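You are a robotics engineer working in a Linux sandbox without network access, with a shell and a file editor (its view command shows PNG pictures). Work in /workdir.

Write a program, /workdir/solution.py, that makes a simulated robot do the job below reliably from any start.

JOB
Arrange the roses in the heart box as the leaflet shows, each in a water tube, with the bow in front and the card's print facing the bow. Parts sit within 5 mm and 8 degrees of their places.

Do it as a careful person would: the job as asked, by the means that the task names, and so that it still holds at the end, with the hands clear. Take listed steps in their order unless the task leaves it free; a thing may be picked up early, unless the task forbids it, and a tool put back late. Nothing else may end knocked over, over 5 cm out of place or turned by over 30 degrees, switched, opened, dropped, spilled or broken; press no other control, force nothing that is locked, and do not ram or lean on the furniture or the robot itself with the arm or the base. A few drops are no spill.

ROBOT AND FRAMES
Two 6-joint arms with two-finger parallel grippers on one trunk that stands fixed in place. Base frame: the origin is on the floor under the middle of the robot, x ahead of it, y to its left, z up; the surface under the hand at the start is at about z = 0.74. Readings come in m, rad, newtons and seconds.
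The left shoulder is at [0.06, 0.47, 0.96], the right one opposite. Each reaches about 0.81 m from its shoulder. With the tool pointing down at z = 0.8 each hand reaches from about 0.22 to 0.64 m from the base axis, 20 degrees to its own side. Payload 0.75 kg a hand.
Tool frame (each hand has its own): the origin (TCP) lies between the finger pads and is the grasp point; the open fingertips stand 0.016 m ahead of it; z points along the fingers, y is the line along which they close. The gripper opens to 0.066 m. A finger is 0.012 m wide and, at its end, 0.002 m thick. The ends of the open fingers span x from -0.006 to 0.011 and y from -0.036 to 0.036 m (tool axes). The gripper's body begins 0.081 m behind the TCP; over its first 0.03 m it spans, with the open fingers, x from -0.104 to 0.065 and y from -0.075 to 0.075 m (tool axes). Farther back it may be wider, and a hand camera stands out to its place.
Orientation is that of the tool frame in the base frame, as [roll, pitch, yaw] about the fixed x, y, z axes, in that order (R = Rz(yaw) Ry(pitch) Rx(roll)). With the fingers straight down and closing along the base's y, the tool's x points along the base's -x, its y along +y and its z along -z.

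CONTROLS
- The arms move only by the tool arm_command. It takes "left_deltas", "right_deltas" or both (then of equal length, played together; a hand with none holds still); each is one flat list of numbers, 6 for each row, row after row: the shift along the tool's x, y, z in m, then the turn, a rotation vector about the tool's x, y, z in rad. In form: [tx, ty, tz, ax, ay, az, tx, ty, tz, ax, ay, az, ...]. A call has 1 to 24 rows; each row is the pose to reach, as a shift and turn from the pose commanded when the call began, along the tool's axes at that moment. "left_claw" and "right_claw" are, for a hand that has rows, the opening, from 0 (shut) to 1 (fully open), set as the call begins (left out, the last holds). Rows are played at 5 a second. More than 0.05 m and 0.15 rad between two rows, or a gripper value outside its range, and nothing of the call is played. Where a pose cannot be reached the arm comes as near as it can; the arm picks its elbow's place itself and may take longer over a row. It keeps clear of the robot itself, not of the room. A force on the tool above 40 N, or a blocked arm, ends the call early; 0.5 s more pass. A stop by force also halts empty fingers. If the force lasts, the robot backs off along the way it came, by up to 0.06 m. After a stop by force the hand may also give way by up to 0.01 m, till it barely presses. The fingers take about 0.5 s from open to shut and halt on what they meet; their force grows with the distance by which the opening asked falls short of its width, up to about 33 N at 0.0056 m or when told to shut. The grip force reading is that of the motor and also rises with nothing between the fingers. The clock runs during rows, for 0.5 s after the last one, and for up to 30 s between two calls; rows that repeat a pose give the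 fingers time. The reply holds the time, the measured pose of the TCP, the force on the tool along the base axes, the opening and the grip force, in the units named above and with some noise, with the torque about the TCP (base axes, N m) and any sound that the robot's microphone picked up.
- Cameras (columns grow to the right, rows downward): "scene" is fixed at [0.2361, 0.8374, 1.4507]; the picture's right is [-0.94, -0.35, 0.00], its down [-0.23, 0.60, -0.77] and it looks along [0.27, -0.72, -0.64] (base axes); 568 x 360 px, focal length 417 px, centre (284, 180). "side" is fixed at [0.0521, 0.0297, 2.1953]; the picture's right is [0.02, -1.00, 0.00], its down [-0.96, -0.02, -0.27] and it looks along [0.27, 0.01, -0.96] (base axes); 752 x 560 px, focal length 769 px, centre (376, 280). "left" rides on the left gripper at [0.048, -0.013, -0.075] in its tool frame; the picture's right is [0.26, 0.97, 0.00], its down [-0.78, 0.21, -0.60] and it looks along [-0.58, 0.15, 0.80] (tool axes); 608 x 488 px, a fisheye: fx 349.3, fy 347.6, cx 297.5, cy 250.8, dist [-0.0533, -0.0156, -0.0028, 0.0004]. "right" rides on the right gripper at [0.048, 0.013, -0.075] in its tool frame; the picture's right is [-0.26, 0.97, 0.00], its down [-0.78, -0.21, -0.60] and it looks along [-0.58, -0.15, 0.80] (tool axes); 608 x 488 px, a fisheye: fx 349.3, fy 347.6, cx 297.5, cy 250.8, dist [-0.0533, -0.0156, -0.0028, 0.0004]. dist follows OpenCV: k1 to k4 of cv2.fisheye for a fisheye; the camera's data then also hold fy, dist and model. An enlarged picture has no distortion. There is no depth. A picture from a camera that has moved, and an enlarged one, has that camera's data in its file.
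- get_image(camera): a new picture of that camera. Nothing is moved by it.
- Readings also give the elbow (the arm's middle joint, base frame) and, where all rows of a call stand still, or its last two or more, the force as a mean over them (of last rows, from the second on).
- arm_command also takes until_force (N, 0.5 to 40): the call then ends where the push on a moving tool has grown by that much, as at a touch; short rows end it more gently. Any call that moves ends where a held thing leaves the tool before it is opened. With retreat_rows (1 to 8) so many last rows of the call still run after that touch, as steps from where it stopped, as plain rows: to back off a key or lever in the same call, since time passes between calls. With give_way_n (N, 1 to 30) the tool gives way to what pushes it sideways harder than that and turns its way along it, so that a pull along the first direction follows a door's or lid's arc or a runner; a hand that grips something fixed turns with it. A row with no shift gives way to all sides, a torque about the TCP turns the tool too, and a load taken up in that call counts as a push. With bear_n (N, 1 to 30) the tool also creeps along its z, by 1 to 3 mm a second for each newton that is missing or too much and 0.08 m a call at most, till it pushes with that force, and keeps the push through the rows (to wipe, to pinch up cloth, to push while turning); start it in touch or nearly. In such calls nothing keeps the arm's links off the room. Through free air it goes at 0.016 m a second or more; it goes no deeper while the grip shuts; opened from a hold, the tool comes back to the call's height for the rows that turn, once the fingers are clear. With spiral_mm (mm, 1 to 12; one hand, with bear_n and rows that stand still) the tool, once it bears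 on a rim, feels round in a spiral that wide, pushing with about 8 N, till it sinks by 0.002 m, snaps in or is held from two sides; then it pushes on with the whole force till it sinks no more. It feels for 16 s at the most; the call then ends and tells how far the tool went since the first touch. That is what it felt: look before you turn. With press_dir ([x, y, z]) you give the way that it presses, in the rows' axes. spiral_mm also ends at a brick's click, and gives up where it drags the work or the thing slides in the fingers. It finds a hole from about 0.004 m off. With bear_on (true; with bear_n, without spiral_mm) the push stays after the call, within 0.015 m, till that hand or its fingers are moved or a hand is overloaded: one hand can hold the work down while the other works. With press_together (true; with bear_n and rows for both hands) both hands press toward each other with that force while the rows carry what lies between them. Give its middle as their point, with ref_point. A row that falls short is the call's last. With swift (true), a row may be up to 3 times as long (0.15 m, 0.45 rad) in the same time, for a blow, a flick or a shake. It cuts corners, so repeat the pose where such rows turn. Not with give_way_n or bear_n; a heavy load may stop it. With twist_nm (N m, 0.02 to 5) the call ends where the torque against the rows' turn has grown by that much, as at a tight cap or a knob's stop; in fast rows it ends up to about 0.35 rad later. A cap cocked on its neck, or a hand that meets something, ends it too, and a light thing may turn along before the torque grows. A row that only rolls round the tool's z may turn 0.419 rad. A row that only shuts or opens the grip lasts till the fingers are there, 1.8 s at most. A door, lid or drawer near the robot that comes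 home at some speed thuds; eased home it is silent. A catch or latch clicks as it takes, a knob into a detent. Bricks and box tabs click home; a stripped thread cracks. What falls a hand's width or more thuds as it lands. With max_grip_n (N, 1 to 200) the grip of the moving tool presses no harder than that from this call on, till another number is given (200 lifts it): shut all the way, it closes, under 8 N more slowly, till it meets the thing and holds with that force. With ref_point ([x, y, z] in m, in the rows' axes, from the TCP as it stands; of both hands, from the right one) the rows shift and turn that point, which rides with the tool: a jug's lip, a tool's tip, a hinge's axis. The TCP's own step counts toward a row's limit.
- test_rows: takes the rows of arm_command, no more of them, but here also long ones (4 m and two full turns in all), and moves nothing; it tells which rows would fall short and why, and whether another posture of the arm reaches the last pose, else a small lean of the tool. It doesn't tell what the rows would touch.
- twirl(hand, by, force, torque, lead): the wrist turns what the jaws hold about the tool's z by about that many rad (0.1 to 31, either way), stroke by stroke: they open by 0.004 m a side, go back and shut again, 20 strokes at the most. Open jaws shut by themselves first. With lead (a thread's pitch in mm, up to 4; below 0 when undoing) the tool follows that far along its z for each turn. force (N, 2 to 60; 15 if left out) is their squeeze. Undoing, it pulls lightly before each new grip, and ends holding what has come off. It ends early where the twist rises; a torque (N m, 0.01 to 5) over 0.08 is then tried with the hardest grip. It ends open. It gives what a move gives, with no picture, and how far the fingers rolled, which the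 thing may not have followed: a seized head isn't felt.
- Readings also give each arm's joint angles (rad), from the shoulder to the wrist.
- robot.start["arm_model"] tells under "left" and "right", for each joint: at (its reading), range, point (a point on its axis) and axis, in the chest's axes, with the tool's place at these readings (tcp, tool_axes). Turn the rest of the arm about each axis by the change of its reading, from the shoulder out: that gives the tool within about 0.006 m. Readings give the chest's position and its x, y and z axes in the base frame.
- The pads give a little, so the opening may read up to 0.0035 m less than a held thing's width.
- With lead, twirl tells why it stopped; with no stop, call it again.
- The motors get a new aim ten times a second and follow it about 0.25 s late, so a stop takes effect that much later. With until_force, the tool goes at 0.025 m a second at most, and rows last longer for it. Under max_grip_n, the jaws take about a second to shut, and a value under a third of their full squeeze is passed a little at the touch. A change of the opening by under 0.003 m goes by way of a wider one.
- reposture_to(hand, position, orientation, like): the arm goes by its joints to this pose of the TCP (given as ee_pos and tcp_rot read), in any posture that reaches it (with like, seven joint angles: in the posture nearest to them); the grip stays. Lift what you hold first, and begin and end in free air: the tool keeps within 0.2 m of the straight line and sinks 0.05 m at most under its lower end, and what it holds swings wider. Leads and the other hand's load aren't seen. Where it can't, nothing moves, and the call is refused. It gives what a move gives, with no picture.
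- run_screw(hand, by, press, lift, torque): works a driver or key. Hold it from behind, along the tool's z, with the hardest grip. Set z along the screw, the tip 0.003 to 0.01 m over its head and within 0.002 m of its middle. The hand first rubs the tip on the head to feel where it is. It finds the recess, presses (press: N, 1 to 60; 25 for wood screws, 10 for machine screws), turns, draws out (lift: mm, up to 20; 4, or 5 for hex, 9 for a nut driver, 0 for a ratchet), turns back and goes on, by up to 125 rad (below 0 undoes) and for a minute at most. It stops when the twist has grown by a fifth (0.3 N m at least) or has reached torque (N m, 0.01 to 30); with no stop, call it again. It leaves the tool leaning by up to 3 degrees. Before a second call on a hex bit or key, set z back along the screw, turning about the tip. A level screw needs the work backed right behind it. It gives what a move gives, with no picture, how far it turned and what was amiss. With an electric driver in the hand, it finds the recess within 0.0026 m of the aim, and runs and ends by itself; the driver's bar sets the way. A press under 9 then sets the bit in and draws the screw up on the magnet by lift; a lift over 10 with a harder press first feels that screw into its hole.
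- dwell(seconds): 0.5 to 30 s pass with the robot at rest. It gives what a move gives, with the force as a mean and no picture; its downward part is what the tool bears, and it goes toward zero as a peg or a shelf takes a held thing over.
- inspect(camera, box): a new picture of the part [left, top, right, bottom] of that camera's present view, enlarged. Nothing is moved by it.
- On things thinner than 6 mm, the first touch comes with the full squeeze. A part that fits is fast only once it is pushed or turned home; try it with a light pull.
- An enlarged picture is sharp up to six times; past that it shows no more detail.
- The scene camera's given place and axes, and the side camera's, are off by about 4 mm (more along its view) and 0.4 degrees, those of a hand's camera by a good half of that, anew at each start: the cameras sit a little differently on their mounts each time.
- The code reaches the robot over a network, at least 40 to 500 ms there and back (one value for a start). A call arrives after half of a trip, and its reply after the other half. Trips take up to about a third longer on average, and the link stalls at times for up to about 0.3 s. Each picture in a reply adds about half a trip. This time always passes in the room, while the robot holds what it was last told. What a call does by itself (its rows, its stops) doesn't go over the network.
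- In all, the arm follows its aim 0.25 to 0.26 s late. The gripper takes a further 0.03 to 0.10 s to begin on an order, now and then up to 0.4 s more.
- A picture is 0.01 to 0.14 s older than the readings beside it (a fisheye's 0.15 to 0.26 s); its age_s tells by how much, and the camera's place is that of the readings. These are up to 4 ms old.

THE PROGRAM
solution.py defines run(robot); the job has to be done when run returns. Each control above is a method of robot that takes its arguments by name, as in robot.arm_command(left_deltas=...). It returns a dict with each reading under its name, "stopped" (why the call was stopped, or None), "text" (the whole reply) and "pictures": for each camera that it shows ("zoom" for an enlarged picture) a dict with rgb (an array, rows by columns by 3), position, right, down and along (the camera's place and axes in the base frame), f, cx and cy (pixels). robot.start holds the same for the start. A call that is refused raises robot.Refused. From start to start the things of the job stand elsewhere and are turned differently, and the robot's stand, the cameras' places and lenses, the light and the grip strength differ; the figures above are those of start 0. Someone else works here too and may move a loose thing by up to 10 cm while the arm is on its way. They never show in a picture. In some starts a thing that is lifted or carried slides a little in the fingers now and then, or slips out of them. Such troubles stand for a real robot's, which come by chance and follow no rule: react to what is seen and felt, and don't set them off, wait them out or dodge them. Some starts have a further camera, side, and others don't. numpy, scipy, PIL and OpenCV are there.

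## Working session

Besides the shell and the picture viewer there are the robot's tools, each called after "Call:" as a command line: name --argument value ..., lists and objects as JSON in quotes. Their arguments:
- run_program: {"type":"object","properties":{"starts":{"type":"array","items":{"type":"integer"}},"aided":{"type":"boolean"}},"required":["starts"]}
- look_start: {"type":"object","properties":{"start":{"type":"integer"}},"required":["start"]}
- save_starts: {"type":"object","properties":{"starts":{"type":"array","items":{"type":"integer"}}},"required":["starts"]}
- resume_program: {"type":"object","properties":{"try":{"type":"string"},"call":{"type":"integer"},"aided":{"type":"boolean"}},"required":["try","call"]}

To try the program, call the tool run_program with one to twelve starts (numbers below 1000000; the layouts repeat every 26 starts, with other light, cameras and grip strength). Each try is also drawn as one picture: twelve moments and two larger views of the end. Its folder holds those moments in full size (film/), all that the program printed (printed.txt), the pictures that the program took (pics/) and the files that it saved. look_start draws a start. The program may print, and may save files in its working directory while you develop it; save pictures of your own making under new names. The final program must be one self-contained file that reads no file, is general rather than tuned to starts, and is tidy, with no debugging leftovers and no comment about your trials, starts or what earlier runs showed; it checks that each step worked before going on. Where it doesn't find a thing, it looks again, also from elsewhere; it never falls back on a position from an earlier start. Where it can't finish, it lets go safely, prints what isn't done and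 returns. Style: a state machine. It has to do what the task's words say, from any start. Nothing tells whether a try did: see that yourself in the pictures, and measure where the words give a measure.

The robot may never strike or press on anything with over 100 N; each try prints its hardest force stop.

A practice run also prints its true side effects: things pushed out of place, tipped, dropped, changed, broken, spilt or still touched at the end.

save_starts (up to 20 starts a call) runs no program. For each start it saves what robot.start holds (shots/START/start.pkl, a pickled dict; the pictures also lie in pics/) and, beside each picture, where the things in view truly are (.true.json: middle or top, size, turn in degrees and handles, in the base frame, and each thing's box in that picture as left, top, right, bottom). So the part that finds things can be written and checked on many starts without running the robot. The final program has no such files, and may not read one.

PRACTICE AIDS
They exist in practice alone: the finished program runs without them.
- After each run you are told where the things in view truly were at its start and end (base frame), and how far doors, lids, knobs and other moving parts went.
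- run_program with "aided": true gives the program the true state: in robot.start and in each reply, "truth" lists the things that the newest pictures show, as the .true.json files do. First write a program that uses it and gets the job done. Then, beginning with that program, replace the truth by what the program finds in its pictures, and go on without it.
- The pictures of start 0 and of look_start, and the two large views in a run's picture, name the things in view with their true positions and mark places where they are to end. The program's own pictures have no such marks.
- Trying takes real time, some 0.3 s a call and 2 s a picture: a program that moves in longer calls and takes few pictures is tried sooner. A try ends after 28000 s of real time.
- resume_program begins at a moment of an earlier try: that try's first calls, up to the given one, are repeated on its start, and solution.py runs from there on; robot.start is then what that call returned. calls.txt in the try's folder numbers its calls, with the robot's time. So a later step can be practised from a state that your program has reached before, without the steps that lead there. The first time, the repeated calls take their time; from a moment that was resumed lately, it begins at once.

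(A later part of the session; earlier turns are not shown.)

```bash
cd /workdir; cat src/b_arm.py; cat dev/t74.py; cat dev/ed.py
```

```text
# ---------------------------------------------------------------- an arm

class Arm:
    """One arm with its camera. Poses are true ones: the joints' zero errors are taken out."""

    UPPER, CROOK, FORE, HAND = 0.3, 0.0595, 0.3, 0.1998
    STRETCH = 0.59
    SPAN = 66 * MM

    def __init__(self, robot, name):
        self.robot, self.name = robot, name
        self.shoulder = np.add(robot.start["chest position"], robot.start["arm_model"][name]["point"][1])
        self.senses = np.array([-1, 1, 1, -1, 1, -1] if name == "left" else [1] * 6)
        self.note(robot.start)
        self.command = self.read
        self.zero = np.zeros(6)
        self.trim = np.zeros(6)
        self.camera = robot.start["pictures"][name]
        self.mount = self.given_mount = inv(self.read) @ camera_pose(self.camera)
        self.gains = np.ones(3)
        self.knows_fingers = False

    def note(self, reply):
        self.read = frame(reply[self.name + "_ee_pos"], Rotation.from_euler("xyz", reply[self.name + "_tcp_rot"]).as_rotvec())
        self.gap = reply[self.name + "_finger_gap"]

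    def joints(self, pose):
        wrist = self.wrist(pose)
        upper, crook = np.hypot(self.UPPER, self.CROOK), np.arctan2(self.CROOK, self.UPPER)
        bend = np.arccos(np.clip((wrist @ wrist - upper ** 2 - self.FORE ** 2) / (2 * upper * self.FORE), -1, 1))
        lift = np.arctan2(norm(wrist[:2]), wrist[2]) - np.arctan2(self.FORE * np.sin(bend), upper + self.FORE * np.cos(bend))
        forearm = Rotation.from_euler("ZY", [heading(wrist), lift + bend])
        return np.r_[heading(wrist), lift - crook, bend + crook, (forearm.inv() * Rotation.from_matrix(pose[:3, :3])).as_euler("ZYZ")]

    def forward(self, q):
        return (frame(self.shoulder, (0, 0, q[0])) @ frame(turn=(0, q[1], 0)) @ frame((self.CROOK, 0, self.UPPER), (0, q[2], 0))
                @ frame((0, 0, self.FORE), (0, 0, q[3])) @ frame(turn=(0, q[4], 0)) @ frame((0, 0, self.HAND), (0, 0, q[5])))

    def wrist(self, pose):
        return pose[:3, 3] - self.HAND * pose[:3, 2] - self.shoulder

    def corrected(self, read):
        return self.forward(self.joints(read) + self.zero)

    @property
    def pose(self):
        return self.corrected(self.read)

    def bearing(self, point):
        return heading(point[:2] - self.shoulder[:2])

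    def reaches(self, pose):
        return norm(self.wrist(pose)) <= self.STRETCH and self.joints(pose)[1] < 1.19

    def leaned(self, pose, angle, about=None):
        """The pose with the wrist leaning toward the shoulder."""
        about = pose[:3, 3] if about is None else about
        return frame(about, unit(np.cross(about - self.shoulder, UP)) * angle) @ shifted(pose, -about)

    def within_reach(self, pose):
        for _ in range(60):
            if not self.reaches(pose):
                pose = self.leaned(pose, DEG)
        return pose

    def line(self, start, end, speed, ease):
        """Poses along a straight line, with the wrist turning the way that its joints allow."""
        first, last = self.joints(start), self.joints(end)
        length = norm((end - start)[:3, 3])
        turn = max(abs(last - first)[3:].max(), norm(twist(inv(start) @ end)[3:]))
        marks = list(np.linspace(0, 1, int(max(length / (0.2 * speed), turn / 0.13)) + 2)[1:])
        span = max(length, 0.2 * turn)
        if ease and span / len(marks) > 8 * MM:
            marks.insert(-1, 1 - 3 * MM / span)
        for mark in marks:
            pose, straight = self.forward(first + mark * (last - first)), start + mark * (end - start)
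            pose = frame(turn=swing(pose[:3, 2], straight[:3, 2])) @ pose
            pose[:3, 3] = straight[:3, 3]
            yield pose

    def play(self, poses, **options):
        """Sends poses as rows."""
        fine = []
        for start, end in zip([self.command] + poses, poses):
            step = twist(inv(start) @ end)
            count = int(max(norm(step[:3]) / 0.048, norm(step[3:]) / 0.145)) + 1
            fine += [start @ frame(step[:3] * k / count, step[3:] * k / count) for k in range(1, count + 1)]
        for first in range(0, len(fine), 24):
            batch = fine[first:first + 24]
            rows = np.ravel([twist(inv(self.command) @ pose) for pose in batch]).tolist()
            reply = self.robot.arm_command(**{self.name + "_deltas": rows}, **options)
            self.note(reply)
            self.command = batch[-1]
            if reply["stopped"] or "out of reach" in reply["text"]:
                self.command = self.read
                raise Trouble(f"the {self.name} arm stopped: {reply['stopped'] or 'out of reach'}")

    def regain(self):
        """In free air, gives the arm its usual posture and a command that is known exactly."""
        pose = self.command = self.within_reach(self.read)
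        self.note(self.robot.reposture_to(hand=self.name, position=pose[:3, 3].tolist(),
                                          orientation=Rotation.from_matrix(pose[:3, :3]).as_euler("xyz").tolist(),
                                          like=np.insert(self.joints(pose) * self.senses, 2, 0).tolist()))
        self.trim[:] = 0

    def lags(self, q):
        """How far the joints rest behind their command, by sag and friction, after turning back and after turning on."""
        reach, slope = norm(self.wrist(self.forward(q))[:2]), q[1] + q[2]
        sag = [0, 4.8 - 52 * reach, -8 * np.sin(slope), 11.5 * np.sin(slope) * np.sin(q[3]) * np.sin(q[4]),
               -11.5 * (np.cos(slope) * np.sin(q[4]) + np.sin(slope) * np.cos(q[3]) * np.cos(q[4])), 0]
        return (sag + np.outer([-1, 1], [2.6, 0.6 + 31 * reach, 6.5, 2.8, 3, 2.9])) * 1e-3 + self.trim

    def move(self, *targets, speed=0.22, free=True, **options):
        """Goes through the targets, leading each joint by its lag; in free air it learns what is left of that nearby."""
        path = [self.pose]
        for target in targets:
            path += self.line(path[-1], target, speed, target is targets[-1])
        self.trim *= np.exp(-norm((path[-1] - path[0])[:3, 3]) / 0.1)
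        aim, rest, way, poses = self.joints(self.command), self.joints(self.read), np.zeros(6), []
        for pose in path[1:]:
            goal = self.joints(pose) - self.zero
            lags = self.lags(goal)
            moves = (abs(goal - rest) > 1e-3) | ((goal - rest) * way > 0)
            way, rest = np.where(moves, np.sign(goal - rest), way), np.where(moves, goal, rest)
            aim = np.where(moves, goal + np.where(way > 0, lags[1], lags[0]), np.clip(aim, *(rest + lags)))
            poses.append(self.forward(aim))
        self.play(poses, **options)
        if free:
            self.trim = np.clip(self.trim + 0.4 * abs(way) * (rest - self.joints(self.read)), -0.01, 0.01)

    def settle(self, target, tolerance=1.3 * MM):
        for _ in range(4):
            if norm((self.pose - target)[:3, 3] * [1, 1, 0.7]) > tolerance:
                self.move(target, speed=0.03)

    def opening(self, gap):
        return {self.name + "_claw": min(gap / self.SPAN, 1.0)}

    def grip(self, gap, rows=3, **options):
        self.play([self.command] * rows, **self.opening(gap), **options)

    def look(self, points=None, margin=15 * MM):
        """The camera's picture, or an enlarged one of some points."""
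        if points is None:
            return View(self, self.robot.get_image(camera=self.name)["pictures"][self.name])
        whole = View(self, self.camera, self.read)
        pixels = whole.project(np.array(points))
        half = np.clip(np.ptp(pixels, axis=0).max() / 2 + margin * whole.scale(np.mean(points, 0)), 45, 240)
        centre = np.clip((pixels.min(0) + pixels.max(0)) / 2, half, whole.size - half)
        box = [int(edge) for edge in np.r_[centre - half, centre + half]]
        return View(self, self.robot.inspect(camera=self.name, box=box)["pictures"]["zoom"])
exec(open('/workdir/dev/t73.py').read().split("if __name")[0])
for s,t in zip(S,I):
    v0,F0=load(*s);h=inv(v0.tool)@F0['guess'];h[1,3]=0
    v,F=load(*t);card=v.tool@h;FS=rundata(t[0])[0];mouth=FS[t[1]-1]['pose']
    m=carry(inv(card),mouth[:3,3])*[1,0,1]
    pr=[np.median(sample(v.yellow,v.project(carry(card,m+np.array([[x,y,0] for x in range(-10,6)])*MM)))) for y in range(-11,1)]
    print(t[0][4:].ljust(3),' '.join('%3d'%(100*p) for p in pr))
def sub(p,*pairs):
    p='/workdir/'+p;s=open(p).read()
    for a,b in zip(pairs[::2],pairs[1::2]):
        assert s.count(a)==1,(p,s.count(a),a);s=s.replace(a,b)
    open(p,'w').write(s)
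def cut(p,a,b,new):
    "replace from a up to (not including) b"
    p='/workdir/'+p;s=open(p).read();assert s.count(a)==1,(p,s.count(a),a);i=s.index(a);j=s.index(b,i+1) if b else len(s)
    open(p,'w').write(s[:i]+new+s[j:])
```

```bash
cd /workdir; sed -n 1,290p src/f_job.py
```

```text
# ---------------------------------------------------------------- the job

# In the leaflet's order: colour, socket, and the hand's turn that keeps its fingers off the clip and the other blooms.
BOUQUET = [("white", 0, 0), ("pink", 1, 0), ("pink", 2, 0), ("red", 3, -45), ("red", 4, 45), ("red", 5, 0), ("red", 6, 0), ("red", 7, 0)]
TUBE_ORDER = [3, 4, 5, 6, 0, 1, 2, 7]
STATIONS = [(0.36, 0.46), (0.36, 0.32), (0.26, 0.24), (0.24, 0.10), (0.40, 0.14), (0.46, 0.28), (0.30, 0.0), (0.22, 0.38), (0.42, 0.60)]
BOX_OUTLINE = heart(70.5 * MM, 0, 12 * MM)
PICKS = {HOLDER: frame(HOLDER_HOLE + UP * HOLDER.length), BOW: frame(BOW_HOLE + UP * BOW.length, -UP * 90 * DEG)}
FOOTPRINTS = {"box": (0.115, 0.118), "tube rack": TUBE_RACK[:2], "pick block": PICK_BLOCK[:2] + (0, 12 * MM)}


@dataclass(eq=False)
class Step:
    name: str
    part: Part
    seat: Seat
    place: np.ndarray  # where the part goes; a mouth is given in the box's frame
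    take: Callable  # the state that fetches the part
    colour: str = None

    @property
    def home(self):
        return raised(self.place, self.part.length - self.seat.depth)


class Job:
    """A state machine: each state does one thing, checks it and gives the next state; trouble leads to `recover`."""

    def __init__(self, robot):
        self.robot, self.left, self.right = robot, Hand(robot, "left"), Hand(robot, "right")
        self.at = {}
        self.view = self.glimpse = self.spare = self.relay = self.trouble = None
        self.stock = list(TUBE_HOLES)
        self.roses, self.done = [], []
        self.steps = [
            Step("the insert", INSERT, None, None, self.take_insert),
            *[Step(f"tube {number + 1}", TUBE, SOCKET, frame(SOCKETS[socket] + UP * SOCKET_RIM), self.take_tube)
              for number, socket in enumerate(TUBE_ORDER)],
            Step("the card holder", HOLDER, SQUARE, frame(CLEFT_SOCKET), self.take_pick),
            *[Step(f"rose {number + 1} ({colour})", ROSE, CAP, frame(SOCKETS[socket] + UP * CAP_TOP, UP * turn * DEG), self.take_rose, colour)
              for number, (colour, socket, turn) in enumerate(BOUQUET)],
            Step("the bow", BOW, SQUARE, frame(POINT_SOCKET, -UP * 90 * DEG), self.take_pick),
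            Step("the card", CARD, SLOT, frame(CLEFT_SOCKET + UP * (HOLDER.length + HOLDER.top - SQUARE.depth), -UP * 90 * DEG), self.find_card)]

    @property
    def step(self):
        return self.steps[0]

    def run(self):
        state, visits = self.survey, Counter()
        while state:
            visits[state, len(self.done)] += 1
            try:
                state = state() if visits[state, len(self.done)] <= 5 else self.give_up()
            except (Trouble, self.robot.Refused) as trouble:
                state, self.trouble = self.recover, trouble

    def advance(self):
        self.done.append(self.steps.pop(0))
        return self.step.take if self.steps else self.review

    def other(self, hand):
        return self.right if hand is self.left else self.left

    def use(self, hand):
        """Gives a hand the middle of the table."""
        self.other(hand).park()
        self.note_clutter()
        return hand

    def load(self):
        """The tops of the parts that are in the box, in its frame."""
        return [carry(step.home, step.part.body[-1]) for step in self.done if step.seat]

    def note_clutter(self):
        """Tells the hands what stands about on the table, the step's own part aside."""
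        if "tube rack" in self.at:
            box = self.at["box"]
            solids = [carry(box, solid) for solid in self.load() + [heart(70 * MM, BOX_RIM)]]
            solids += [carry(self.at["pick block"] @ PICKS[step.part], solid) for step in self.steps[1:] if step.part in PICKS for solid in step.part.body]
            solids += [carry(rose, ROSE.body[-1]) for rose in self.roses]
            solids += [carry(raised(self.at["card block"], CARD_MIDDLE), CARD_SOLID) for step in self.steps[1:] if step.part is CARD]
            self.left.clutter = self.right.clutter = np.vstack([filled(solid) for solid in solids])

    def show(self, hand):
        """Has the other hand's camera measure how a part hangs whose tip is out of the hand's own picture."""
        watcher, point = self.other(self.use(hand)), np.array([0.42, 0.1 * hand.shoulder[1], 1.03])
        hand.travel(tool_pose(point, hand.bearing(point), 20 * DEG))
        views = [watcher.view_of(hand.part.ends(hand.held).mean(0), 0.3, tilt=30 * DEG, margin=90 * MM), hand.look()]
        fit = best_fit(lambda pose: [edges for view in views for edges in hand.part.edges(view, pose, 0)], hand.swings(60), slack(2, 0.5, 2, 3, 6, 0))
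        watcher.park()
        if fit.support < 0.45:
            raise Trouble(f"the {hand.part.name} is not to be seen in the fingers")
        hand.hold = inv(hand.pose) @ fit.pose

    # ------------------------------------------------------------ looking

    def station_views(self, hand, stations):
        for x, y in stations:
            point = np.array([x, y * np.sign(hand.shoulder[1]), 1.06])
            hand.travel(tool_pose(point, hand.bearing(point) / 2), **({} if hand.part else hand.opening(hand.SPAN)))
            yield hand.look()

    def sweep(self, hand):
        views = list(self.station_views(hand, STATIONS[:5]))
        learn_camera(hand, views)
        return [view.again() for view in views]

    def search(self, hand, name, views, slack=LOOSE):
        """Looks for a thing in the given pictures, then all over this hand's side of the table."""
        fits = [recognise(view, name, slack) for view in views]
        more = (recognise(view, name, slack) for view in self.station_views(hand, STATIONS[2:] + STATIONS[:2]))
        for fit in chain(sorted(filter(None, fits), key=lambda fit: -fit.support ** 2 * fit.count), filter(None, more)):
            if self.confirm(hand, name, level(fit.pose), slack):
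                return self.at[name]
        raise Trouble(f"the {name} is not to be seen")

    def confirm(self, hand, name, place, slack=ON_TABLE, turn=0.0, shift=0.0):
        """Looks for a thing about a place, and notes where it is."""
        sight = SIGHTS[name]
        for _ in range(2):
            point = carry(place, sight.middle) + [0, shift, 0]
            self.view = hand.view_of(point, sight.distance + abs(shift), turn)
            fit = recognise(self.view, name, slack, place, self.load() if name == "box" else ())
            if not fit:
                return False
            place, shift = level(fit.pose), 0.0
            if norm(carry(place, sight.middle) - point) < 0.05:
                self.at[name] = place
                return True
        return False

    def find(self, hand, name):
        """Looks for a thing about where it last was, from one side after another, and then everywhere."""
        if name in self.at:
            for turn, shift in ((0, 0), (20, 0.07), (-20, -0.07)):
                if self.confirm(hand, name, self.at[name], turn=turn * DEG, shift=shift):
                    return self.at[name]
        return self.search(hand, name, [], ON_TABLE)

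    def find_box(self):
        """Once the insert is in, what its sockets told of the box's pose holds, unless the rim is seen elsewhere."""
        left, before = self.use(self.left), self.at["box"]
        self.glimpse = self.right.look()
        if self.done:
            view = left.view_of(carry(before, SIGHTS["box"].middle), SIGHTS["box"].distance)
            fit = fit_shape(lambda pose: visible(box_edges(view, pose), pose, self.load()), before, ON_TABLE)
            if fit.support > 0.48 and norm(carry(level(fit.pose) - before, BOX_OUTLINE), axis=1).max() < 10 * MM:
                return before
        return self.find(left, "box")

    def box_has_moved(self):
        """What the resting right hand's camera tells, since it last looked."""
        before, self.glimpse = self.glimpse, self.right.look()
        return box_change(before, self.glimpse, self.at["box"], self.at["rose rack"]) > 0.1

    def sightings(self, hand, name, stations):
        """Sees a thing in full from several sides."""
        for nearness, turn, tilt in stations:
            view = hand.view_of(carry(self.at[name], SIGHTS[name].middle), SIGHTS[name].distance * nearness, turn * DEG, tilt * DEG)
            fit = recognise(view, name, LOOSE)
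            if fit and fit.support > 0.62:
                yield name, view.again(), inv(view.tool) @ fit.pose

    # ------------------------------------------------------------ states

    def survey(self):
        left, right = self.left, self.right
        left.regain()
        right.regain()
        right.park()
        views = self.sweep(left)
        self.search(left, "box", views)
        self.search(left, "tubes", views)
        seen = list(self.sightings(left, "tubes", [(0.9, 30, 0), (0.7, 0, 15), (0.7, -35, -5)]))
        self.search(left, "pick block", views)
        self.search(left, "insert", views)
        seen += self.sightings(left, "insert", [(0.85, -30, 0), (0.7, 30, -5), (0.7, 0, 12)])
        left.park()
        views = self.sweep(right)
        self.search(right, "rose rack", views)
        seen += self.sightings(right, "tubes", [(0.9, -30, 0), (0.7, 0, 15), (0.7, 35, -5)])
        counts = Counter((name, view.arm) for name, view, _ in seen)
        if len(counts) < 3 or min(counts.values()) < 2 or np.sqrt(np.mean(learn_joints([left, right], seen) ** 2)) > 2.5:
            raise Trouble("the pictures of the table do not agree")
        self.at.update({name: level(view.again().tool @ local) for name, view, local in seen})
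        self.search(right, "card block", [view.again() for view in views], ON_TABLE)
        self.at["tube rack"] = self.at["tubes"]
        return self.take_insert

    def take_insert(self):
        left = self.use(self.left)
        self.find(left, "pick block")
        box, insert = self.find_box(), self.find(left, "insert")
        grasp = self.use(left).easiest_grasp(INSERT, [insert, self.dipped(box, BOX_RIM)], range(-30, 31, 10), range(10, 32, 3))
        if left.strain(insert @ grasp, INSERT.opening) < 0.8:
            self.lift_insert(grasp)
            return self.lay_insert
        self.spare = self.spare_place(grasp)
        self.lift_insert(left.easiest_grasp(INSERT, [insert, self.spare], range(0, 360, 45), range(0, 41, 5)))
        return self.set_insert_down

    def spare_place(self, grasp):
        """A free place for the insert, from which it can be taken with a given grasp."""
        left, box = self.left, self.at["box"]

        def cost(place):
            return (left.strain(place @ grasp) + 100 * max(20 * MM - self.room(place, "box", "pick block"), 0)
                    + 0.1 * norm(twist(inv(place) @ self.at["insert"])) + abs(norm((place[:3, 3] - left.shoulder)[:2]) - 0.45))

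        return min((flat(box[0, 3] - x, box[1, 3] + y, yaw * DEG) for x in np.arange(-0.04, 0.21, 0.03) for y in np.arange(0.26, 0.5, 0.03)
                    for yaw in (0, -50, 50)), key=cost)

    def set_insert_down(self):
        left = self.use(self.left)
        left.travel(raised(self.spare, 10 * MM) @ inv(left.hold), speed=0.1)
        left.bring(self.spare, speed=0.03, free=False)
        left.let_go(INSERT.opening, UP * 60 * MM)
        self.at["insert"] = self.spare
        return self.take_insert

    def lift_insert(self, grasp):
        left, insert = self.left, self.at["insert"]
        left.travel(raised(insert, 60 * MM) @ grasp)
        view = left.look()
        fit = best_fit(lambda pose: insert_edges(view, pose), around(insert, 5 * MM), ON_TABLE)
        if fit.support < 0.75:
            raise Trouble("the insert is not where it was")
        left.take(INSERT, fit.pose, grasp, 0.05)
        left.move(left.within_reach(shifted(left.pose, UP * 0.12)), speed=0.12)

    def room(self, place, *names):
        """How far a heart of the box's size at some place stays from the named things."""
        outline = carry(place, BOX_OUTLINE)
        return min(np.max(abs(carry(inv(self.at[name]), outline) - SIGHTS[name].middle)[:, :2] - FOOTPRINTS[name], axis=1).min() for name in names)

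    @staticmethod
    def dipped(box, height, back=0.0, dip=12 * DEG):
        """The insert over the box's floor with its point dipped, so that the box's corner guides it in."""
        return box @ frame((back - 0.09, 0, height), (0, -dip, 0)) @ frame((0.09, 0, 0))

    def lay_insert(self):
        left, box = self.left, self.at["box"]
        above = self.dipped(box, BOX_RIM + 25 * MM, 7 * MM) @ inv(left.hold)
        left.move(left.within_reach(at_height(above, left.pose[2, 3])), left.within_reach(above), speed=0.15)
        if self.box_has_moved():
            self.find(self.use(self.right), "box")
            self.spare = self.spare_place(inv(left.hold))
            return self.set_insert_down
        view = left.look()
        fit = best_fit(lambda pose: socket_edges(view, pose), [raised(pose, -slid * MM) for pose in left.swings(15) for slid in (0, 5, 10, 15)],
                       slack(3, 3, 3, 3, 3, 3))
        left.hold = inv(view.tool) @ fit.pose
        path = [self.dipped(box, BOX_RIM + z * MM, back * MM) for z, back in ((15, 7), (-8, 7), (-10, -2), (-48, -2))]
        left.move(*[left.within_reach(pose @ inv(left.hold)) for pose in path], speed=0.035, free=False)
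        if left.held[2, 3] > path[-1][2, 3] + 12 * MM:
            raise Trouble("the insert does not go into the box")
        way = self.way_for_box()
        path = [self.dipped(pose, 32 * MM, dip=dip * DEG) @ inv(left.hold) for pose, dip in zip(way, (4, 0))]
        left.move(*map(left.within_reach, path), speed=0.07, free=False)
        self.at["box"] = way[-1]
        left.bring(raised(way[-1], BOX_FLOOR + 6 * MM), speed=0.04, free=False)
        left.let_go(INSERT.opening, UP * 60 * MM)
        return self.check_insert

    def way_for_box(self):
        """The shortest free way along the table to where the left hand reaches every socket."""
        box, shoulder = self.at["box"], self.left.shoulder
        start = np.r_[box[:2, 3], heading(box[:, 0])]

        def room(place):
            return self.room(flat(*place), "tube rack", "pick block")

        def cost(corner, goal):
            tight = min(room(place) for place in np.vstack([np.linspace(start, corner, 12)[1:], np.linspace(corner, goal, 6)[1:]]))
            beyond = norm(goal[:2] + [0.035, -0.02] - shoulder[:2]) - 0.555
            return norm((goal - start)[:2]) + 20 * max(beyond, 0) + 100 * max(15 * MM - tight, 0) + 5 * max(30 * MM - room(goal), 0)

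        ways = [(np.r_[start[0] - first, start[1] + side - near / 2, 0], np.r_[start[0] - near, start[1] + side, 0])
                for side in np.arange(0.04, 0.45, 0.02) for near in np.arange(0, 0.13, 0.015) for first in (0, near / 2)]
        return [flat(*place) for place in min(ways, key=lambda way: cost(*way))]

    def check_insert(self):
        box = self.find_box()
        view = self.left.view_of(carry(box, (-0.02, 0, 0.04)), 0.2)
        fit = best_fit(lambda pose: socket_edges(view, pose), around(raised(box, BOX_FLOOR), 5 * MM), LOOSE / 2)
        if fit.support < 0.7 or fit.pose[2, 3] > TABLE + BOX_FLOOR + 5 * MM or fit.pose[2, 2] < np.cos(3 * DEG):
            raise Trouble("the insert does not lie flat in the box")
        self.at["box"] = level(fit.pose)
        return self.advance()
```

```bash
cd /workdir; sed -n 290,540p src/f_job.py
```

```text
        return self.advance()

    def take_tube(self):
        left = self.use(self.left)
        if not self.stock:
            raise Trouble("no tube is left in the rack")
        tube = left.facing(carry(self.at["tube rack"], self.stock.pop(0) + UP * TUBE.length))
        tube = spun(tube, left.easiest_turn(TUBE, tube, TUBE.grasp(), range(-90, 91, 15))[1])
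        left.approach(TUBE, tube, TUBE.grasp())
        left.take(TUBE, left.examine(TUBE, tube, 20 * MM), TUBE.grasp(), 26 * MM)
        return self.set_part

    def set_part(self):
        left, step, box = self.use(self.left), self.step, self.at["box"]
        left.travel(left.hover(box @ step.place, step.seat))
        if self.box_has_moved():
            raise Trouble("the box has been moved")
        mouth = left.seat(box @ step.place, step.seat, [carry(box, solid) for solid in self.load()])
        self.at["box"] = mouth @ inv(step.place)
        return self.check_part

    def check_part(self):
        if not self.seated():
            raise Trouble(f"{self.step.name} is not in its place")
        return self.advance()

    def seated(self):
        """Whether the step's part, which the left hand is just above, sits in its place; one that stands proud is pushed home."""
        left, step = self.left, self.step
        part, depth, home = step.part, step.seat.depth, self.at["box"] @ step.home
        if part is ROSE:
            return shows_rose(left.look(ROSE.ends(home, depth), 40 * MM), home, step.colour, depth)
        if part is CARD:
            return self.centred(home)
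        if part is BOW:
            left.grip(left.SPAN)
        for _ in range(2):
            misfit = left.misfit(part, home, depth)
            if misfit is None or misfit[2, 3] < 8 * MM:
                return misfit is not None
            left.press(part, home, misfit[2, 3])
            left.approach(part, raised(home, 20 * MM), part.grasp())
        return False

    def centred(self, home):
        """Whether the card is seen in the middle of the clip, with its print to the front; it is shifted there if need be."""
        left = self.left
        for _ in range(4):
            seen = card_in_clip(left.view_of_face(home), home)
            if seen is None:
                return False
            misfit = inv(seen[0]) @ seen[1]
            if norm(misfit[:3, 3]) < 2.8 * MM and abs(misfit[0, 2]) < 4.5 * DEG:
                return True
            grasp = left.easiest_grasp(CARD, [home], [0], (15, 25))
            left.approach(CARD, seen[1], grasp)
            card = left.examine(CARD, seen[1], SLOT.depth)
            left.take(CARD, card, grasp, 2 * MM)
            left.settle(raised(card @ inv(misfit), MM) @ inv(left.hold), 0.8 * MM)
            left.let_go(CARD.opening, UP * 35 * MM)
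        return False

    def take_pick(self):
        left, part = self.use(self.left), self.step.part
        pick = self.find(left, "pick block") @ PICKS[part]
        left.approach(part, pick, part.grasp())
        left.take(part, left.examine(part, pick, 28 * MM), part.grasp(), 36 * MM)
        return self.set_part

    def take_rose(self):
        """Takes the nearest rose of the step's colour; holes that the first picture hides get a look of their own."""
        right, colour = self.use(self.right), self.step.colour
        roses = [right.facing(head) for head in carry(self.find(right, "rose rack"), ROSE_HOLES + UP * ROSE.length)]
        roses = [(rose, tints(self.view, carry(rose, patch(12 * MM, 7 * MM)))) for rose in roses]
        roses = [(rose, shares) for rose, shares in roses if not shares or max(shares.values()) > 0.3]
        for rose, shares in sorted(roses, key=lambda seen: (seen[1][colour] < 0.55, norm(seen[0][:3, 3] - right.shoulder))):
            if shares and shares[colour] < 0.2:
                continue
            self.roses = [other for other, _ in roses if other is not rose]
            grasp = self.use(right).easiest_grasp(ROSE, [rose, raised(rose, 35 * MM)], (0, -25, 25), range(18, 52, 3))
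            right.approach(ROSE, rose, grasp)
            view = right.look(ROSE.ends(rose, 40 * MM), 40 * MM)
            if shows_rose(view, rose, colour, 40 * MM):
                right.take(ROSE, find_standing(view, rose), grasp, 46 * MM)
                return self.pass_rose
        raise Trouble(f"no {colour} rose is to be seen")

    def plan_relay(self, giver):
        """The hole and diagonal of the tube rack that suit both hands best, and the giving hand's turn about the rose."""
        plans = []
        for hole, diagonal in product(TUBE_HOLES, (-135, -45, 45, 135)):
            mouth = self.at["tube rack"] @ flat(*hole[:2], diagonal * DEG, TUBE_RACK[2])
            rose = leaning(mouth)
            taking = self.left.easiest_turn(ROSE, rose, ROSE.grasp(), range(-90, 91, 30))[0] + 5 * max(DECK_FRONT + 0.1 - rose[0, 3], 0)
            if not plans or taking < min(plan[0] for plan in plans):
                giving, turn = giver.easiest_turn(ROSE, rose, inv(giver.hold), range(-180, 180, 30))
                plans.append((giving + taking, mouth, turn))
        return min(plans, key=lambda plan: plan[0])[1:]

    def pass_rose(self):
        """Leans the rose in a hole of the emptied tube rack, which both hands reach."""
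        giver = self.use(self.right if self.right.part else self.left)
        if not giver.sees_tip:
            self.show(giver)
            self.find(giver, "tube rack")
        mouth, turn = self.plan_relay(giver)
        slant = spun(frame((2 * MM, 0, 0), (0, LEAN, 0)), turn)
        giver.travel(giver.hover(mouth @ slant, RACK_HOLE))
        mouth = giver.enter(mouth, RACK_HOLE, slant=slant)
        rose = spun(leaning(mouth), turn)
        giver.bring(rose, speed=0.03, free=False)
        self.relay = mouth
        giver.let_go(giver.SPAN, rose[:3, 2] * 40 * MM)
        return self.take_over_rose

    def take_over_rose(self):
        left, mouth = self.use(self.left), self.relay
        rose = leaning(mouth)
        solids = [carry(rose, solid) for solid in ROSE.body]
        sides = [rose @ tool_pose(-UP * 50 * MM, turn * DEG, tilt * DEG) @ left.standoff(0.2) for turn in (-90, -55, 55, 90) for tilt in (15, 25)]
        left.travel(min(sides, key=left.strain), **left.opening(left.SPAN))
        view = left.look(ROSE.ends(rose), 40 * MM)
        mouth = find_mouth(view, mouth, RACK_HOLE, solids)
        rose = None if mouth is None else find_leaning(view, mouth)
        if rose is None:
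            raise Trouble("the rose does not stand where it was put")
        turn = left.easiest_turn(ROSE, rose, ROSE.grasp(), range(-90, 91, 15))[1]
        left.approach(ROSE, spun(rose, turn), ROSE.grasp())
        closer = find_mouth(left.look([mouth[:3, 3]], 30 * MM), mouth, RACK_HOLE, solids)
        left.take(ROSE, spun(rose if closer is None else closer @ inv(mouth) @ rose, turn), ROSE.grasp(), 32 * MM)
        self.relay = None
        return self.set_part

    @property
    def lent(self):
        return self.at["card block"][2, 3] > TABLE + TUBE_RACK[2] / 2

    def find_card(self):
        """Places the card block by its card, with the print on the side of -y."""
        if not self.lent:
            right = self.use(self.right)
            card = raised(alike(self.find(right, "card block"), -90 * DEG), CARD_MIDDLE)
            view = right.view_of_face(card)
            card = find_print(view, card, 17 * MM) if shows_print(view, card) else spun(card, np.pi)
            if card is None:
                raise Trouble("the card does not stand in its block")
            self.at["card block"] = flat(*view.on_level(view.project(card[:3, 3]), TABLE + CARD_MIDDLE)[:2], heading(card[:, 0]))
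        return self.take_card

    def take_card(self):
        left, card = self.left, raised(self.at["card block"], CARD_MIDDLE)
        poses = [raised(card, 20 * MM), raised(self.at["box"] @ self.step.place, CARD.length + SLOT.hover)]
        grasp = left.easiest_grasp(CARD, poses, [0], range(15, 51, 5))
        if left.strain(poses[0] @ grasp, CARD.opening) > 0.8 and not self.lent:
            return self.lend_stand
        self.use(left).approach(CARD, card, grasp)
        left.take(CARD, left.examine(CARD, card, 12 * MM), grasp, 25 * MM)
        return self.set_part

    def lend_stand(self):
        """Stands the card with its block on the tube rack, where the left hand can take it with the print the right way."""
        if self.steps[-1].part is not STAND:
            self.steps.append(Step("putting the card block back", STAND, None, self.at["card block"], self.return_stand))
        places = [self.left.facing(carry(self.at["tube rack"], (0, y * MM, TUBE_RACK[2]))) for y in (-45, 0, 45)]
        self.carry_stand(min(places, key=lambda place: max(norm(place[:3, 3] - hand.shoulder) for hand in (self.left, self.right))))
        return self.take_card

    def carry_stand(self, end):
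        right, start = self.use(self.right), self.at["card block"]
        grasp = right.easiest_grasp(STAND, [start, end], (0, 180), range(0, 36, 5))
        right.travel(raised(start, 70 * MM) @ grasp, **right.opening(STAND.opening))
        right.take(STAND, start, grasp, 10 * MM)
        right.bring(at_height(start, TABLE + 50 * MM), at_height(end, TABLE + 50 * MM), raised(end, 10 * MM), speed=0.1)
        right.bring(raised(end, -MM), speed=0.02, free=False)
        self.at["card block"] = end
        right.let_go(STAND.opening, UP * 70 * MM)

    def return_stand(self):
        self.carry_stand(self.step.place)
        return self.check_stand

    def check_stand(self):
        place = self.step.place
        if self.confirm(self.use(self.right), "bare block", place):
            self.at["card block"] = alike(self.at["bare block"], heading(place[:, 0]))
        return self.advance() if abs(carry(self.at["card block"] - place, CARD_SOLID)).max() < 18 * MM else self.return_stand

    def review(self):
        """Looks the blooms over and clears the hands away."""
        left, box = self.use(self.left), self.at["box"]
        view = left.view_of(carry(box, (0.06, 0, 0.12)), 0.3)
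        view.clear *= 1 - view.cover(carry(box @ step.home, 1.25 * CARD_SOLID) for step in self.done if step.part is CARD)
        for step in self.done:
            shares = step.colour and tints(view, carry(box @ step.home, patch(12 * MM, 7 * MM)))
            if shares and shares[step.colour] < 0.4:
                print(f"Not done: {step.name} is no longer seen in its place.")
        left.park()

    def recover(self):
        """Finds out where the step's part and its place now are, and goes on from there."""
        left, right = self.left, self.right
        left.withdraw()
        right.withdraw()
        if right.part is STAND:
            right.put_back()
        if "tube rack" not in self.at or not self.steps:
            return self.survey if self.steps else self.review
        step = self.step
        if step.part is INSERT:
            return self.lay_insert if left.part else self.take_insert
        if step.part is STAND:
            return self.check_stand
        if right.part:
            self.find(self.use(right), "tube rack")
            return self.pass_rose
        self.find_box()
        if left.part:
            return self.pass_rose if left.askew else self.set_part
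        if self.relay is not None:
            before = self.at["tube rack"]
            self.relay = self.find(left, "tube rack") @ inv(before) @ self.relay
            return self.take_over_rose
        left.approach(step.part, raised(self.at["box"] @ step.place, step.part.length - step.seat.release), step.part.grasp())
        if self.seated():
            return self.advance()
        if step.part is TUBE:
            rack = self.find(left, "tube rack")
            self.stock = [hole for hole in TUBE_HOLES
                          if sample(self.view.green, self.view.project(carry(rack, circle(6 * MM, 73 * MM) + hole))).mean() > 0.5]
        return step.take

    def give_up(self):
        for hand in (self.left, self.right):
            try:
                hand.withdraw()
                if hand.part:
                    self.use(hand).put_back()
                hand.park()
            except (Trouble, self.robot.Refused) as trouble:
                print(f"The {hand.name} hand is not clear: {trouble}")
        print(f"Stopped, since {self.trouble}. Not done: {', '.join(step.name for step in self.steps) or 'the last look'}.")


def run(robot):
    Job(robot).run()
```

```bash
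cd /workdir; cat src/b_vision.py; cat dev/t73.py
```

```text
# ---------------------------------------------------------------- pictures

class View:
    """A picture of a hand's camera, placed by that arm's present calibration."""

    def __init__(self, arm, picture, read=None):
        self.arm, self.gap, self.picture, self.raw = arm, arm.gap, picture, picture["rgb"]
        self.read = camera_pose(picture) @ inv(arm.given_mount) if read is None else read
        self.focal = np.array([picture["f"], picture.get("fy", picture["f"])])
        self.centre = np.array([picture["cx"], picture["cy"]]) - 0.5
        self.lens = picture["dist"] if picture.get("model") == "fisheye" else None
        self.size = np.array(self.raw.shape[1::-1])
        self.tool = self.arm.corrected(self.read)
        self.pose = self.tool @ self.arm.mount
        self.eye = self.pose[:3, 3]

    def again(self):
        """The same picture under the arm's newest calibration."""
        view = View(self.arm, self.picture)
        view.gap = self.gap
        return view

    def bend(self, angle):
        return 1 + sum(k * angle ** (2 * i + 2) for i, k in enumerate(self.lens))

    def project(self, points):
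        local = (points - self.eye) @ self.pose[:3, :3]
        if self.lens is None:
            return local[..., :2] / np.maximum(local[..., 2:], MM) * self.focal + self.centre
        radius = norm(local[..., :2], axis=-1, keepdims=True) + 1e-12
        angle = np.minimum(np.arctan2(radius, local[..., 2:]), 1.4)
        return local[..., :2] * (angle * self.bend(angle) / radius) * self.focal + self.centre

    def rays(self, pixels):
        plane = (np.asarray(pixels, float) - self.centre) / self.focal
        if self.lens is not None:
            angle = radius = np.clip(norm(plane, axis=-1, keepdims=True), 1e-9, 1.15)
            for _ in range(12):
                angle = radius / self.bend(angle)
            plane = unit(plane) * np.tan(angle)
        return unit(np.concatenate([plane, np.ones_like(plane[..., :1])], -1)) @ self.pose[:3, :3].T

    def on_level(self, pixels, z):
        rays = self.rays(pixels)
        return self.eye + rays * (z - self.eye[2]) / np.minimum(rays[..., 2:], -0.02)

    def scale(self, point):
        """Pixels to the metre at a point."""
        return self.focal[0] / norm(point - self.eye)

    def cover(self, solids):
        """The pixels that convex solids cover."""
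        mask = np.zeros(self.raw.shape[:2], np.uint8)
        for solid in solids:
            pixels = np.clip(self.project(solid), -9e3, 9e3).round().astype(np.int32)
            cv2.fillConvexPoly(mask, cv2.convexHull(pixels), 1)
        return mask

    @cached_property
    def clear(self):
        """1 where neither a finger nor the lens's rim hides the room."""
        hidden = self.cover(carry(self.tool, part) for part in finger_solids(self.gap))
        if self.lens is not None:
            rows, columns = np.indices(hidden.shape)
            hidden[np.hypot(columns - self.centre[0], rows - self.centre[1]) > 0.93 * self.focal[0]] = 1
        return 1 - cv2.dilate(hidden, disc(3 if self.arm.knows_fingers else 14)).astype(np.float32)

    @cached_property
    def rgb(self):
        return cv2.GaussianBlur(self.raw * self.arm.gains.astype(np.float32), (0, 0), 0.7)

    def blend(self, *weights):
        return self.rgb @ np.float32(weights) / (self.rgb.sum(2) + 45)

    @cached_property
    def colour(self):
        return np.log(self.rgb + 20)

    @cached_property
    def light(self):
        return np.log(self.rgb.mean(2) + 20)

    @cached_property
    def dark(self):
        value = np.log(self.rgb.max(2) + 20)
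        return np.clip((np.median(value[self.clear > 0]) - value) / 0.55, 0, 1)

    @cached_property
    def green(self):
        return np.clip(np.minimum(self.blend(-6, 6, 0), self.blend(0, 12, -12)), 0, 1)

    @cached_property
    def leafy(self):
        """Above 0.25 on a stalk, which is greener than wood and gold, and yellower than a tube."""
        rgb = cv2.GaussianBlur(self.rgb, (0, 0), 1.3) + 6
        shares = rgb / rgb.sum(2, keepdims=True)
        margin = (shares @ np.float32([[-2.75, 5, -2.25], [-7.1, 7.9, 0.4], [6.95, -1.05, -4.55]]).T).min(2)
        return cv2.morphologyEx(np.clip(margin, 0, 0.5), cv2.MORPH_OPEN, disc(3))

    @cached_property
    def gold(self):
        return np.clip(np.minimum(self.blend(-12, 21, -9), self.blend(8, -3, -5)), 0, 1)

    @cached_property
    def rosy(self):
        return np.clip(np.minimum(self.blend(7, -15, 8), self.blend(10, -10, 0)), 0, 1)

    @cached_property
    def warm(self):
        return np.clip(self.blend(5, 0, -5), 0, 1)

    @cached_property
    def yellow(self):
        return self.blend(0, 5, -5)

    @cached_property
    def brass(self):
        """High on gold, also where it glares."""
        return self.yellow + np.clip(self.rgb[..., 0] / float(85 * self.arm.gains[0]) - 2, 0, 1)


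def camera_pose(picture):
    axes = np.array([picture["right"], picture["down"], picture["along"]]).T
    return frame(picture["position"], Rotation.from_matrix(axes).as_rotvec())


def disc(radius):
    reach = int(radius)
    return (np.hypot(*np.mgrid[-reach:reach + 1, -reach:reach + 1]) <= radius).astype(np.uint8)


def sample(image, pixels, outside=cv2.BORDER_CONSTANT):
    spots = np.float32(pixels)
    if spots.ndim == 2:
        return sample(image, spots[:, None], outside)[:, 0] if len(spots) else np.zeros(0)
    return cv2.remap(image, spots, None, cv2.INTER_LINEAR, borderMode=outside)


class Plan:
    """A square of the table as seen from straight above: rows along x, columns along y."""

    def __init__(self, centre, half, step, reach=np.inf):
        self.step = step
        ticks = np.arange(-half, half + step / 2, step)
        self.xy = np.dstack(np.meshgrid(centre[0] + ticks, centre[1] + ticks, indexing="ij"))
        self.beyond = norm(self.xy - centre[:2], axis=2) > reach

    def level(self, view, image, z):
        """The image laid on the level z, and where that is in sight."""
        pixels = view.project(np.dstack([self.xy, np.full(self.xy.shape[:2], z)]))
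        return sample(image, pixels, cv2.BORDER_REPLICATE), sample(view.clear, pixels)

    def mean(self, image, outer, inner=0.0):
        """Means over a disc or ring about each cell."""
        reach = int(outer / self.step) + 1
        radius = np.hypot(*np.mgrid[-reach:reach + 1, -reach:reach + 1])
        kernel = np.clip(outer / self.step - radius + 0.5, 0, 1)
        if inner:
            kernel -= np.clip(inner / self.step - radius + 0.5, 0, 1)
        return cv2.filter2D(image, -1, np.float32(kernel / kernel.sum()))

    def contrast(self, image, seen, limit):
        """How far each cell stands out from what is round it."""
        around = self.mean(image * seen, 18 * MM) / (self.mean(seen, 18 * MM) + 1e-3)
        return self.mean(np.clip(image - around, -limit, limit) * seen, 3 * MM)

    def footprint(self, view, image, height):
        """Where an upright block may stand whose colour the image marks: from -0.5 (not) to 0.5."""
        levels = [self.level(view, image, TABLE + z) for z in (0, height)]
        return self.mean(np.min([np.clip(2 * value - 0.9, -0.5, 0.5) * seen for value, seen in levels], 0), 3 * MM)

    def search(self, layers, yaws):
        """Where a pattern scores best. A layer is a score map and the pattern's points on it."""
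        best = (-np.inf, None)
        size = len(self.xy)
        rim = int(max(norm(points[:, :2], axis=1).max() for _, points in layers) / self.step) + 2
        padded = [np.pad(score, rim) for score, _ in layers]
        for yaw in yaws:
            total = np.float32(-1e3) * self.beyond
            for score, (_, points) in zip(padded, layers):
                for i, j in (carry(flat(0, 0, yaw), points)[:, :2] / self.step).round().astype(int) + rim:
                    total += score[i:i + size, j:j + size]
            if total.max() > best[0]:
                best = total.max(), flat(*self.xy.reshape(-1, 2)[total.argmax()], yaw)
        return best[0] / sum(len(points) for _, points in layers), best[1]


# ---------------------------------------------------------------- fitting shapes to edges

Edges = namedtuple("Edges", "view image points normals")
Fit = namedtuple("Fit", "pose support count information")


def loop_edges(view, image, pose, loop):
    """The edge points of a closed curve, inside which the image is high."""
    pixels = view.project(carry(pose, loop))
    along = unit(np.roll(pixels, -1, 0) - np.roll(pixels, 1, 0))
    normals = along[:, ::-1] * [1, -1]
    return Edges(view, image, loop, normals * np.sign(np.sum(normals * (pixels - pixels.mean(0)))))


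def line_edges(view, image, pose, start, end, count):
    points = np.linspace(start, end, count)
    along = unit(np.gradient(view.project(carry(pose, points)), axis=0))
    return Edges(view, image, points, along[:, ::-1] * [1, -1])


def outline_edges(view, image, pose, solids, spacing=2 * MM):
    """The silhouette of a body made of convex solids, inside which the image is high."""
    eye = carry(inv(pose), view.eye)
    facing = frame(turn=swing(UP, unit(np.vstack(solids).mean(0) - eye)))[:3, :3]

    def picture(points):
        local = (points - eye) @ facing
        return np.float32(1e3 * local[:, :2] / local[:, 2:])

    hulls = [solid[cv2.convexHull(picture(solid), returnPoints=False)[:, 0]] for solid in solids]
    parts = []
    for hull in hulls:
        edges = loop_edges(view, image, pose, resample(hull, spacing))
        for other in (picture(other) for other in hulls if other is not hull):
            edges = only(edges, [cv2.pointPolygonTest(other, spot, True) < -3 for spot in picture(edges.points).tolist()])
        parts.append(edges)
    return Edges(view, image, np.vstack([e.points for e in parts]), np.vstack([e.normals for e in parts]))


def resample(loop, spacing):
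    loop = np.vstack([loop, loop[:1]])
    length = np.r_[0, np.cumsum(norm(np.diff(loop, axis=0), axis=1))]
    marks = np.linspace(0, length[-1], max(8, int(length[-1] / spacing)), endpoint=False)
    return np.column_stack([np.interp(marks, length, column) for column in loop.T])


def only(edges, keep):
    keep = np.array(keep, bool)
    return edges._replace(points=edges.points[keep], normals=edges.normals[keep])


def unhidden(edges, pose, hidden):
    return only(edges, sample(hidden, edges.view.project(carry(pose, edges.points))) == 0)


def match_edges(edges, pose, reach, behind_fingers):
    """Looks across each edge point for the steepest fall of the image; gives the pixel and a weight."""
    view = edges.view
    pixels = view.project(carry(pose, edges.points))
    keep = np.all((pixels > 3) & (pixels < view.size - 4), axis=1)
    if behind_fingers:
        keep &= sample(view.clear, pixels) > 0.9
    edges, pixels = only(edges, keep), pixels[keep]
    if not keep.any():
        return edges, pixels, np.zeros(0)
    grain = np.sqrt(view.focal[0] / 350)
    count = int(max(2 * reach * view.scale(carry(pose, edges.points.mean(0))) / grain, 3)) + 4
    steps = np.arange(-count, count + 1) * grain / 2
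    values = sample(edges.image, pixels[:, None] + edges.normals[:, None] * steps[:, None], cv2.BORDER_REPLICATE)
    fall = -2 * ndimage.gaussian_filter1d(values, 1.5, axis=1, order=1, mode="nearest")
    if fall.ndim == 3:
        fall = norm(fall, axis=2)
    peak = (fall[:, 3:-3] >= fall[:, 2:-4]) & (fall[:, 3:-3] > fall[:, 4:-2])
    best = 3 + np.argmax(peak * (np.sqrt(np.maximum(fall, 0)) * (1 - 0.5 * abs(steps / steps[-1])))[:, 3:-3], axis=1)
    rows = np.arange(len(best))
    before, top, after = (fall[rows, best + k] for k in (-1, 0, 1))
    between = np.clip((after - before) / (2 * (2 * top - before - after) + 1e-9), -0.5, 0.5)
    found = pixels + edges.normals * (steps[best] + between * grain / 2)[:, None]
    return edges, found, np.clip(top / 0.04 - 0.25, 0, 1) * peak[rows, best - 3]


def fit_shape(shape, guess, slack, reaches=(5 * MM, 3 * MM, 1.5 * MM), behind_fingers=True):
    """Moves a pose till the edges shape(pose) lie on those of the pictures.

    slack is how far the guess may be off, as shifts and turns in its own axes.
    """
    slack = np.array(slack, float)
    free = np.flatnonzero(slack)
    state = np.zeros(6)
    support, count, information = 0.0, 0, np.zeros((6, 6))

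    def posed(state):
        return guess @ frame(state[:3], state[3:])

    for reach in reaches:
        matches = [match_edges(edges, posed(state), reach, behind_fingers) for edges in shape(posed(state))]
        matches = [match for match in matches if len(match[2])]
        if not matches:
            return Fit(guess, 0.0, 0, information)
        strength = np.concatenate([weights for _, _, weights in matches])
        pixel = np.concatenate([np.full(len(w), 1 / e.view.scale(carry(guess, e.points.mean(0)))) for e, _, w in matches])

        def misses(state):
            pose = posed(state)
            return pixel * np.concatenate([np.sum((e.view.project(carry(pose, e.points)) - found) * e.normals, 1)
                                           for e, found, _ in matches])

        noise = np.hypot(pixel, 0.3 * MM)
        for width in (1.0, 0.5, 0.25, 0.2):
            miss = misses(state)
            slope = np.column_stack([(misses(state + 1e-5 * np.eye(6)[k]) - miss) / 1e-5 for k in free])
            weights = strength / (1 + (miss / np.maximum(width * reach, 0.7 * pixel)) ** 2) ** 2 / noise ** 2
            information[np.ix_(free, free)] = slope.T @ (slope * weights[:, None])
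            state[free] -= np.linalg.solve(information[np.ix_(free, free)] + np.diag(slack[free] ** -2),
                                           slope.T @ (weights * miss) + state[free] / slack[free] ** 2)
        support, count = np.mean(strength * (abs(misses(state)) < 1.5 * noise)), len(strength)
    return Fit(posed(state), support, count, information)


def best_fit(shape, guesses, slack, plain=0.85, **options):
    """The best supported fit from several guesses; a plainly good one ends the search."""
    fits = []
    for guess in guesses:
        fits.append(fit_shape(shape, guess, slack, **options))
        if fits[-1].support > plain and fits[-1].count >= 24:
            break
    return max(fits, key=lambda fit: fit.support * np.sqrt(fit.count))


def around(pose, step, steps=2):
    """Poses on a grid about a pose, the nearest first."""
    shifts = sorted(product(range(-steps, steps + 1), range(-steps, steps + 1), [0]), key=norm)
    return [pose @ frame(np.multiply(shift, step)) for shift in shifts if norm(shift) <= steps]
exec(open('/workdir/dev/off.py').read())
np.set_printoptions(precision=1)
S=[];I=[]
for r in runs('021','022','027','029'):
    FS=rundata(r)[0];i0=[i for i,F in enumerate(FS) if F['state']=='take_card' and F['who']=='examine']
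    if not i0: continue
    H=[i for i in range(i0[0],len(FS)) if FS[i]['who']=='fit_held'];S.append((r,H[0]));I.append((r,H[-1]))
if __name__=='__main__':
  ims=[]
  for s,t in zip(S,I):
    v,F=load(*s);g=F['guess']
    G=[g@frame(CARD.pinch,(0,a*DEG,0))@frame(np.negative(CARD.pinch)) for a in sorted(range(-30,31,3),key=abs)]
    f=best_fit(lambda p:CARD.pointed_edges(v,p,0),G,slack(2,.3,2,.5,3,.5),.97)
    print(s,'run %.2f'%F['support'],'new %.2f'%f.support,vv(inv(g)@f.pose),'edge y',carry(inv(v.tool)@f.pose,[[-.014,0,-.025],[.014,0,-.025]])[:,1]/MM,'guess',carry(inv(v.tool)@g,[0,0,-.025])[1:2]/MM,'in %.2f'%rundata(t[0])[0][t[1]]['support'])
    ims.append((f.support,crop(draw(v,card_edges(v,f.pose,0),f.pose,1,col=(255,0,255)),v,carry(g,CARD_SOLID),1,60),s[0]))
  ims.sort(key=lambda x:x[0]);show([i[1] for i in ims[:8]],8,560,[i[2] for i in ims[:8]])
```

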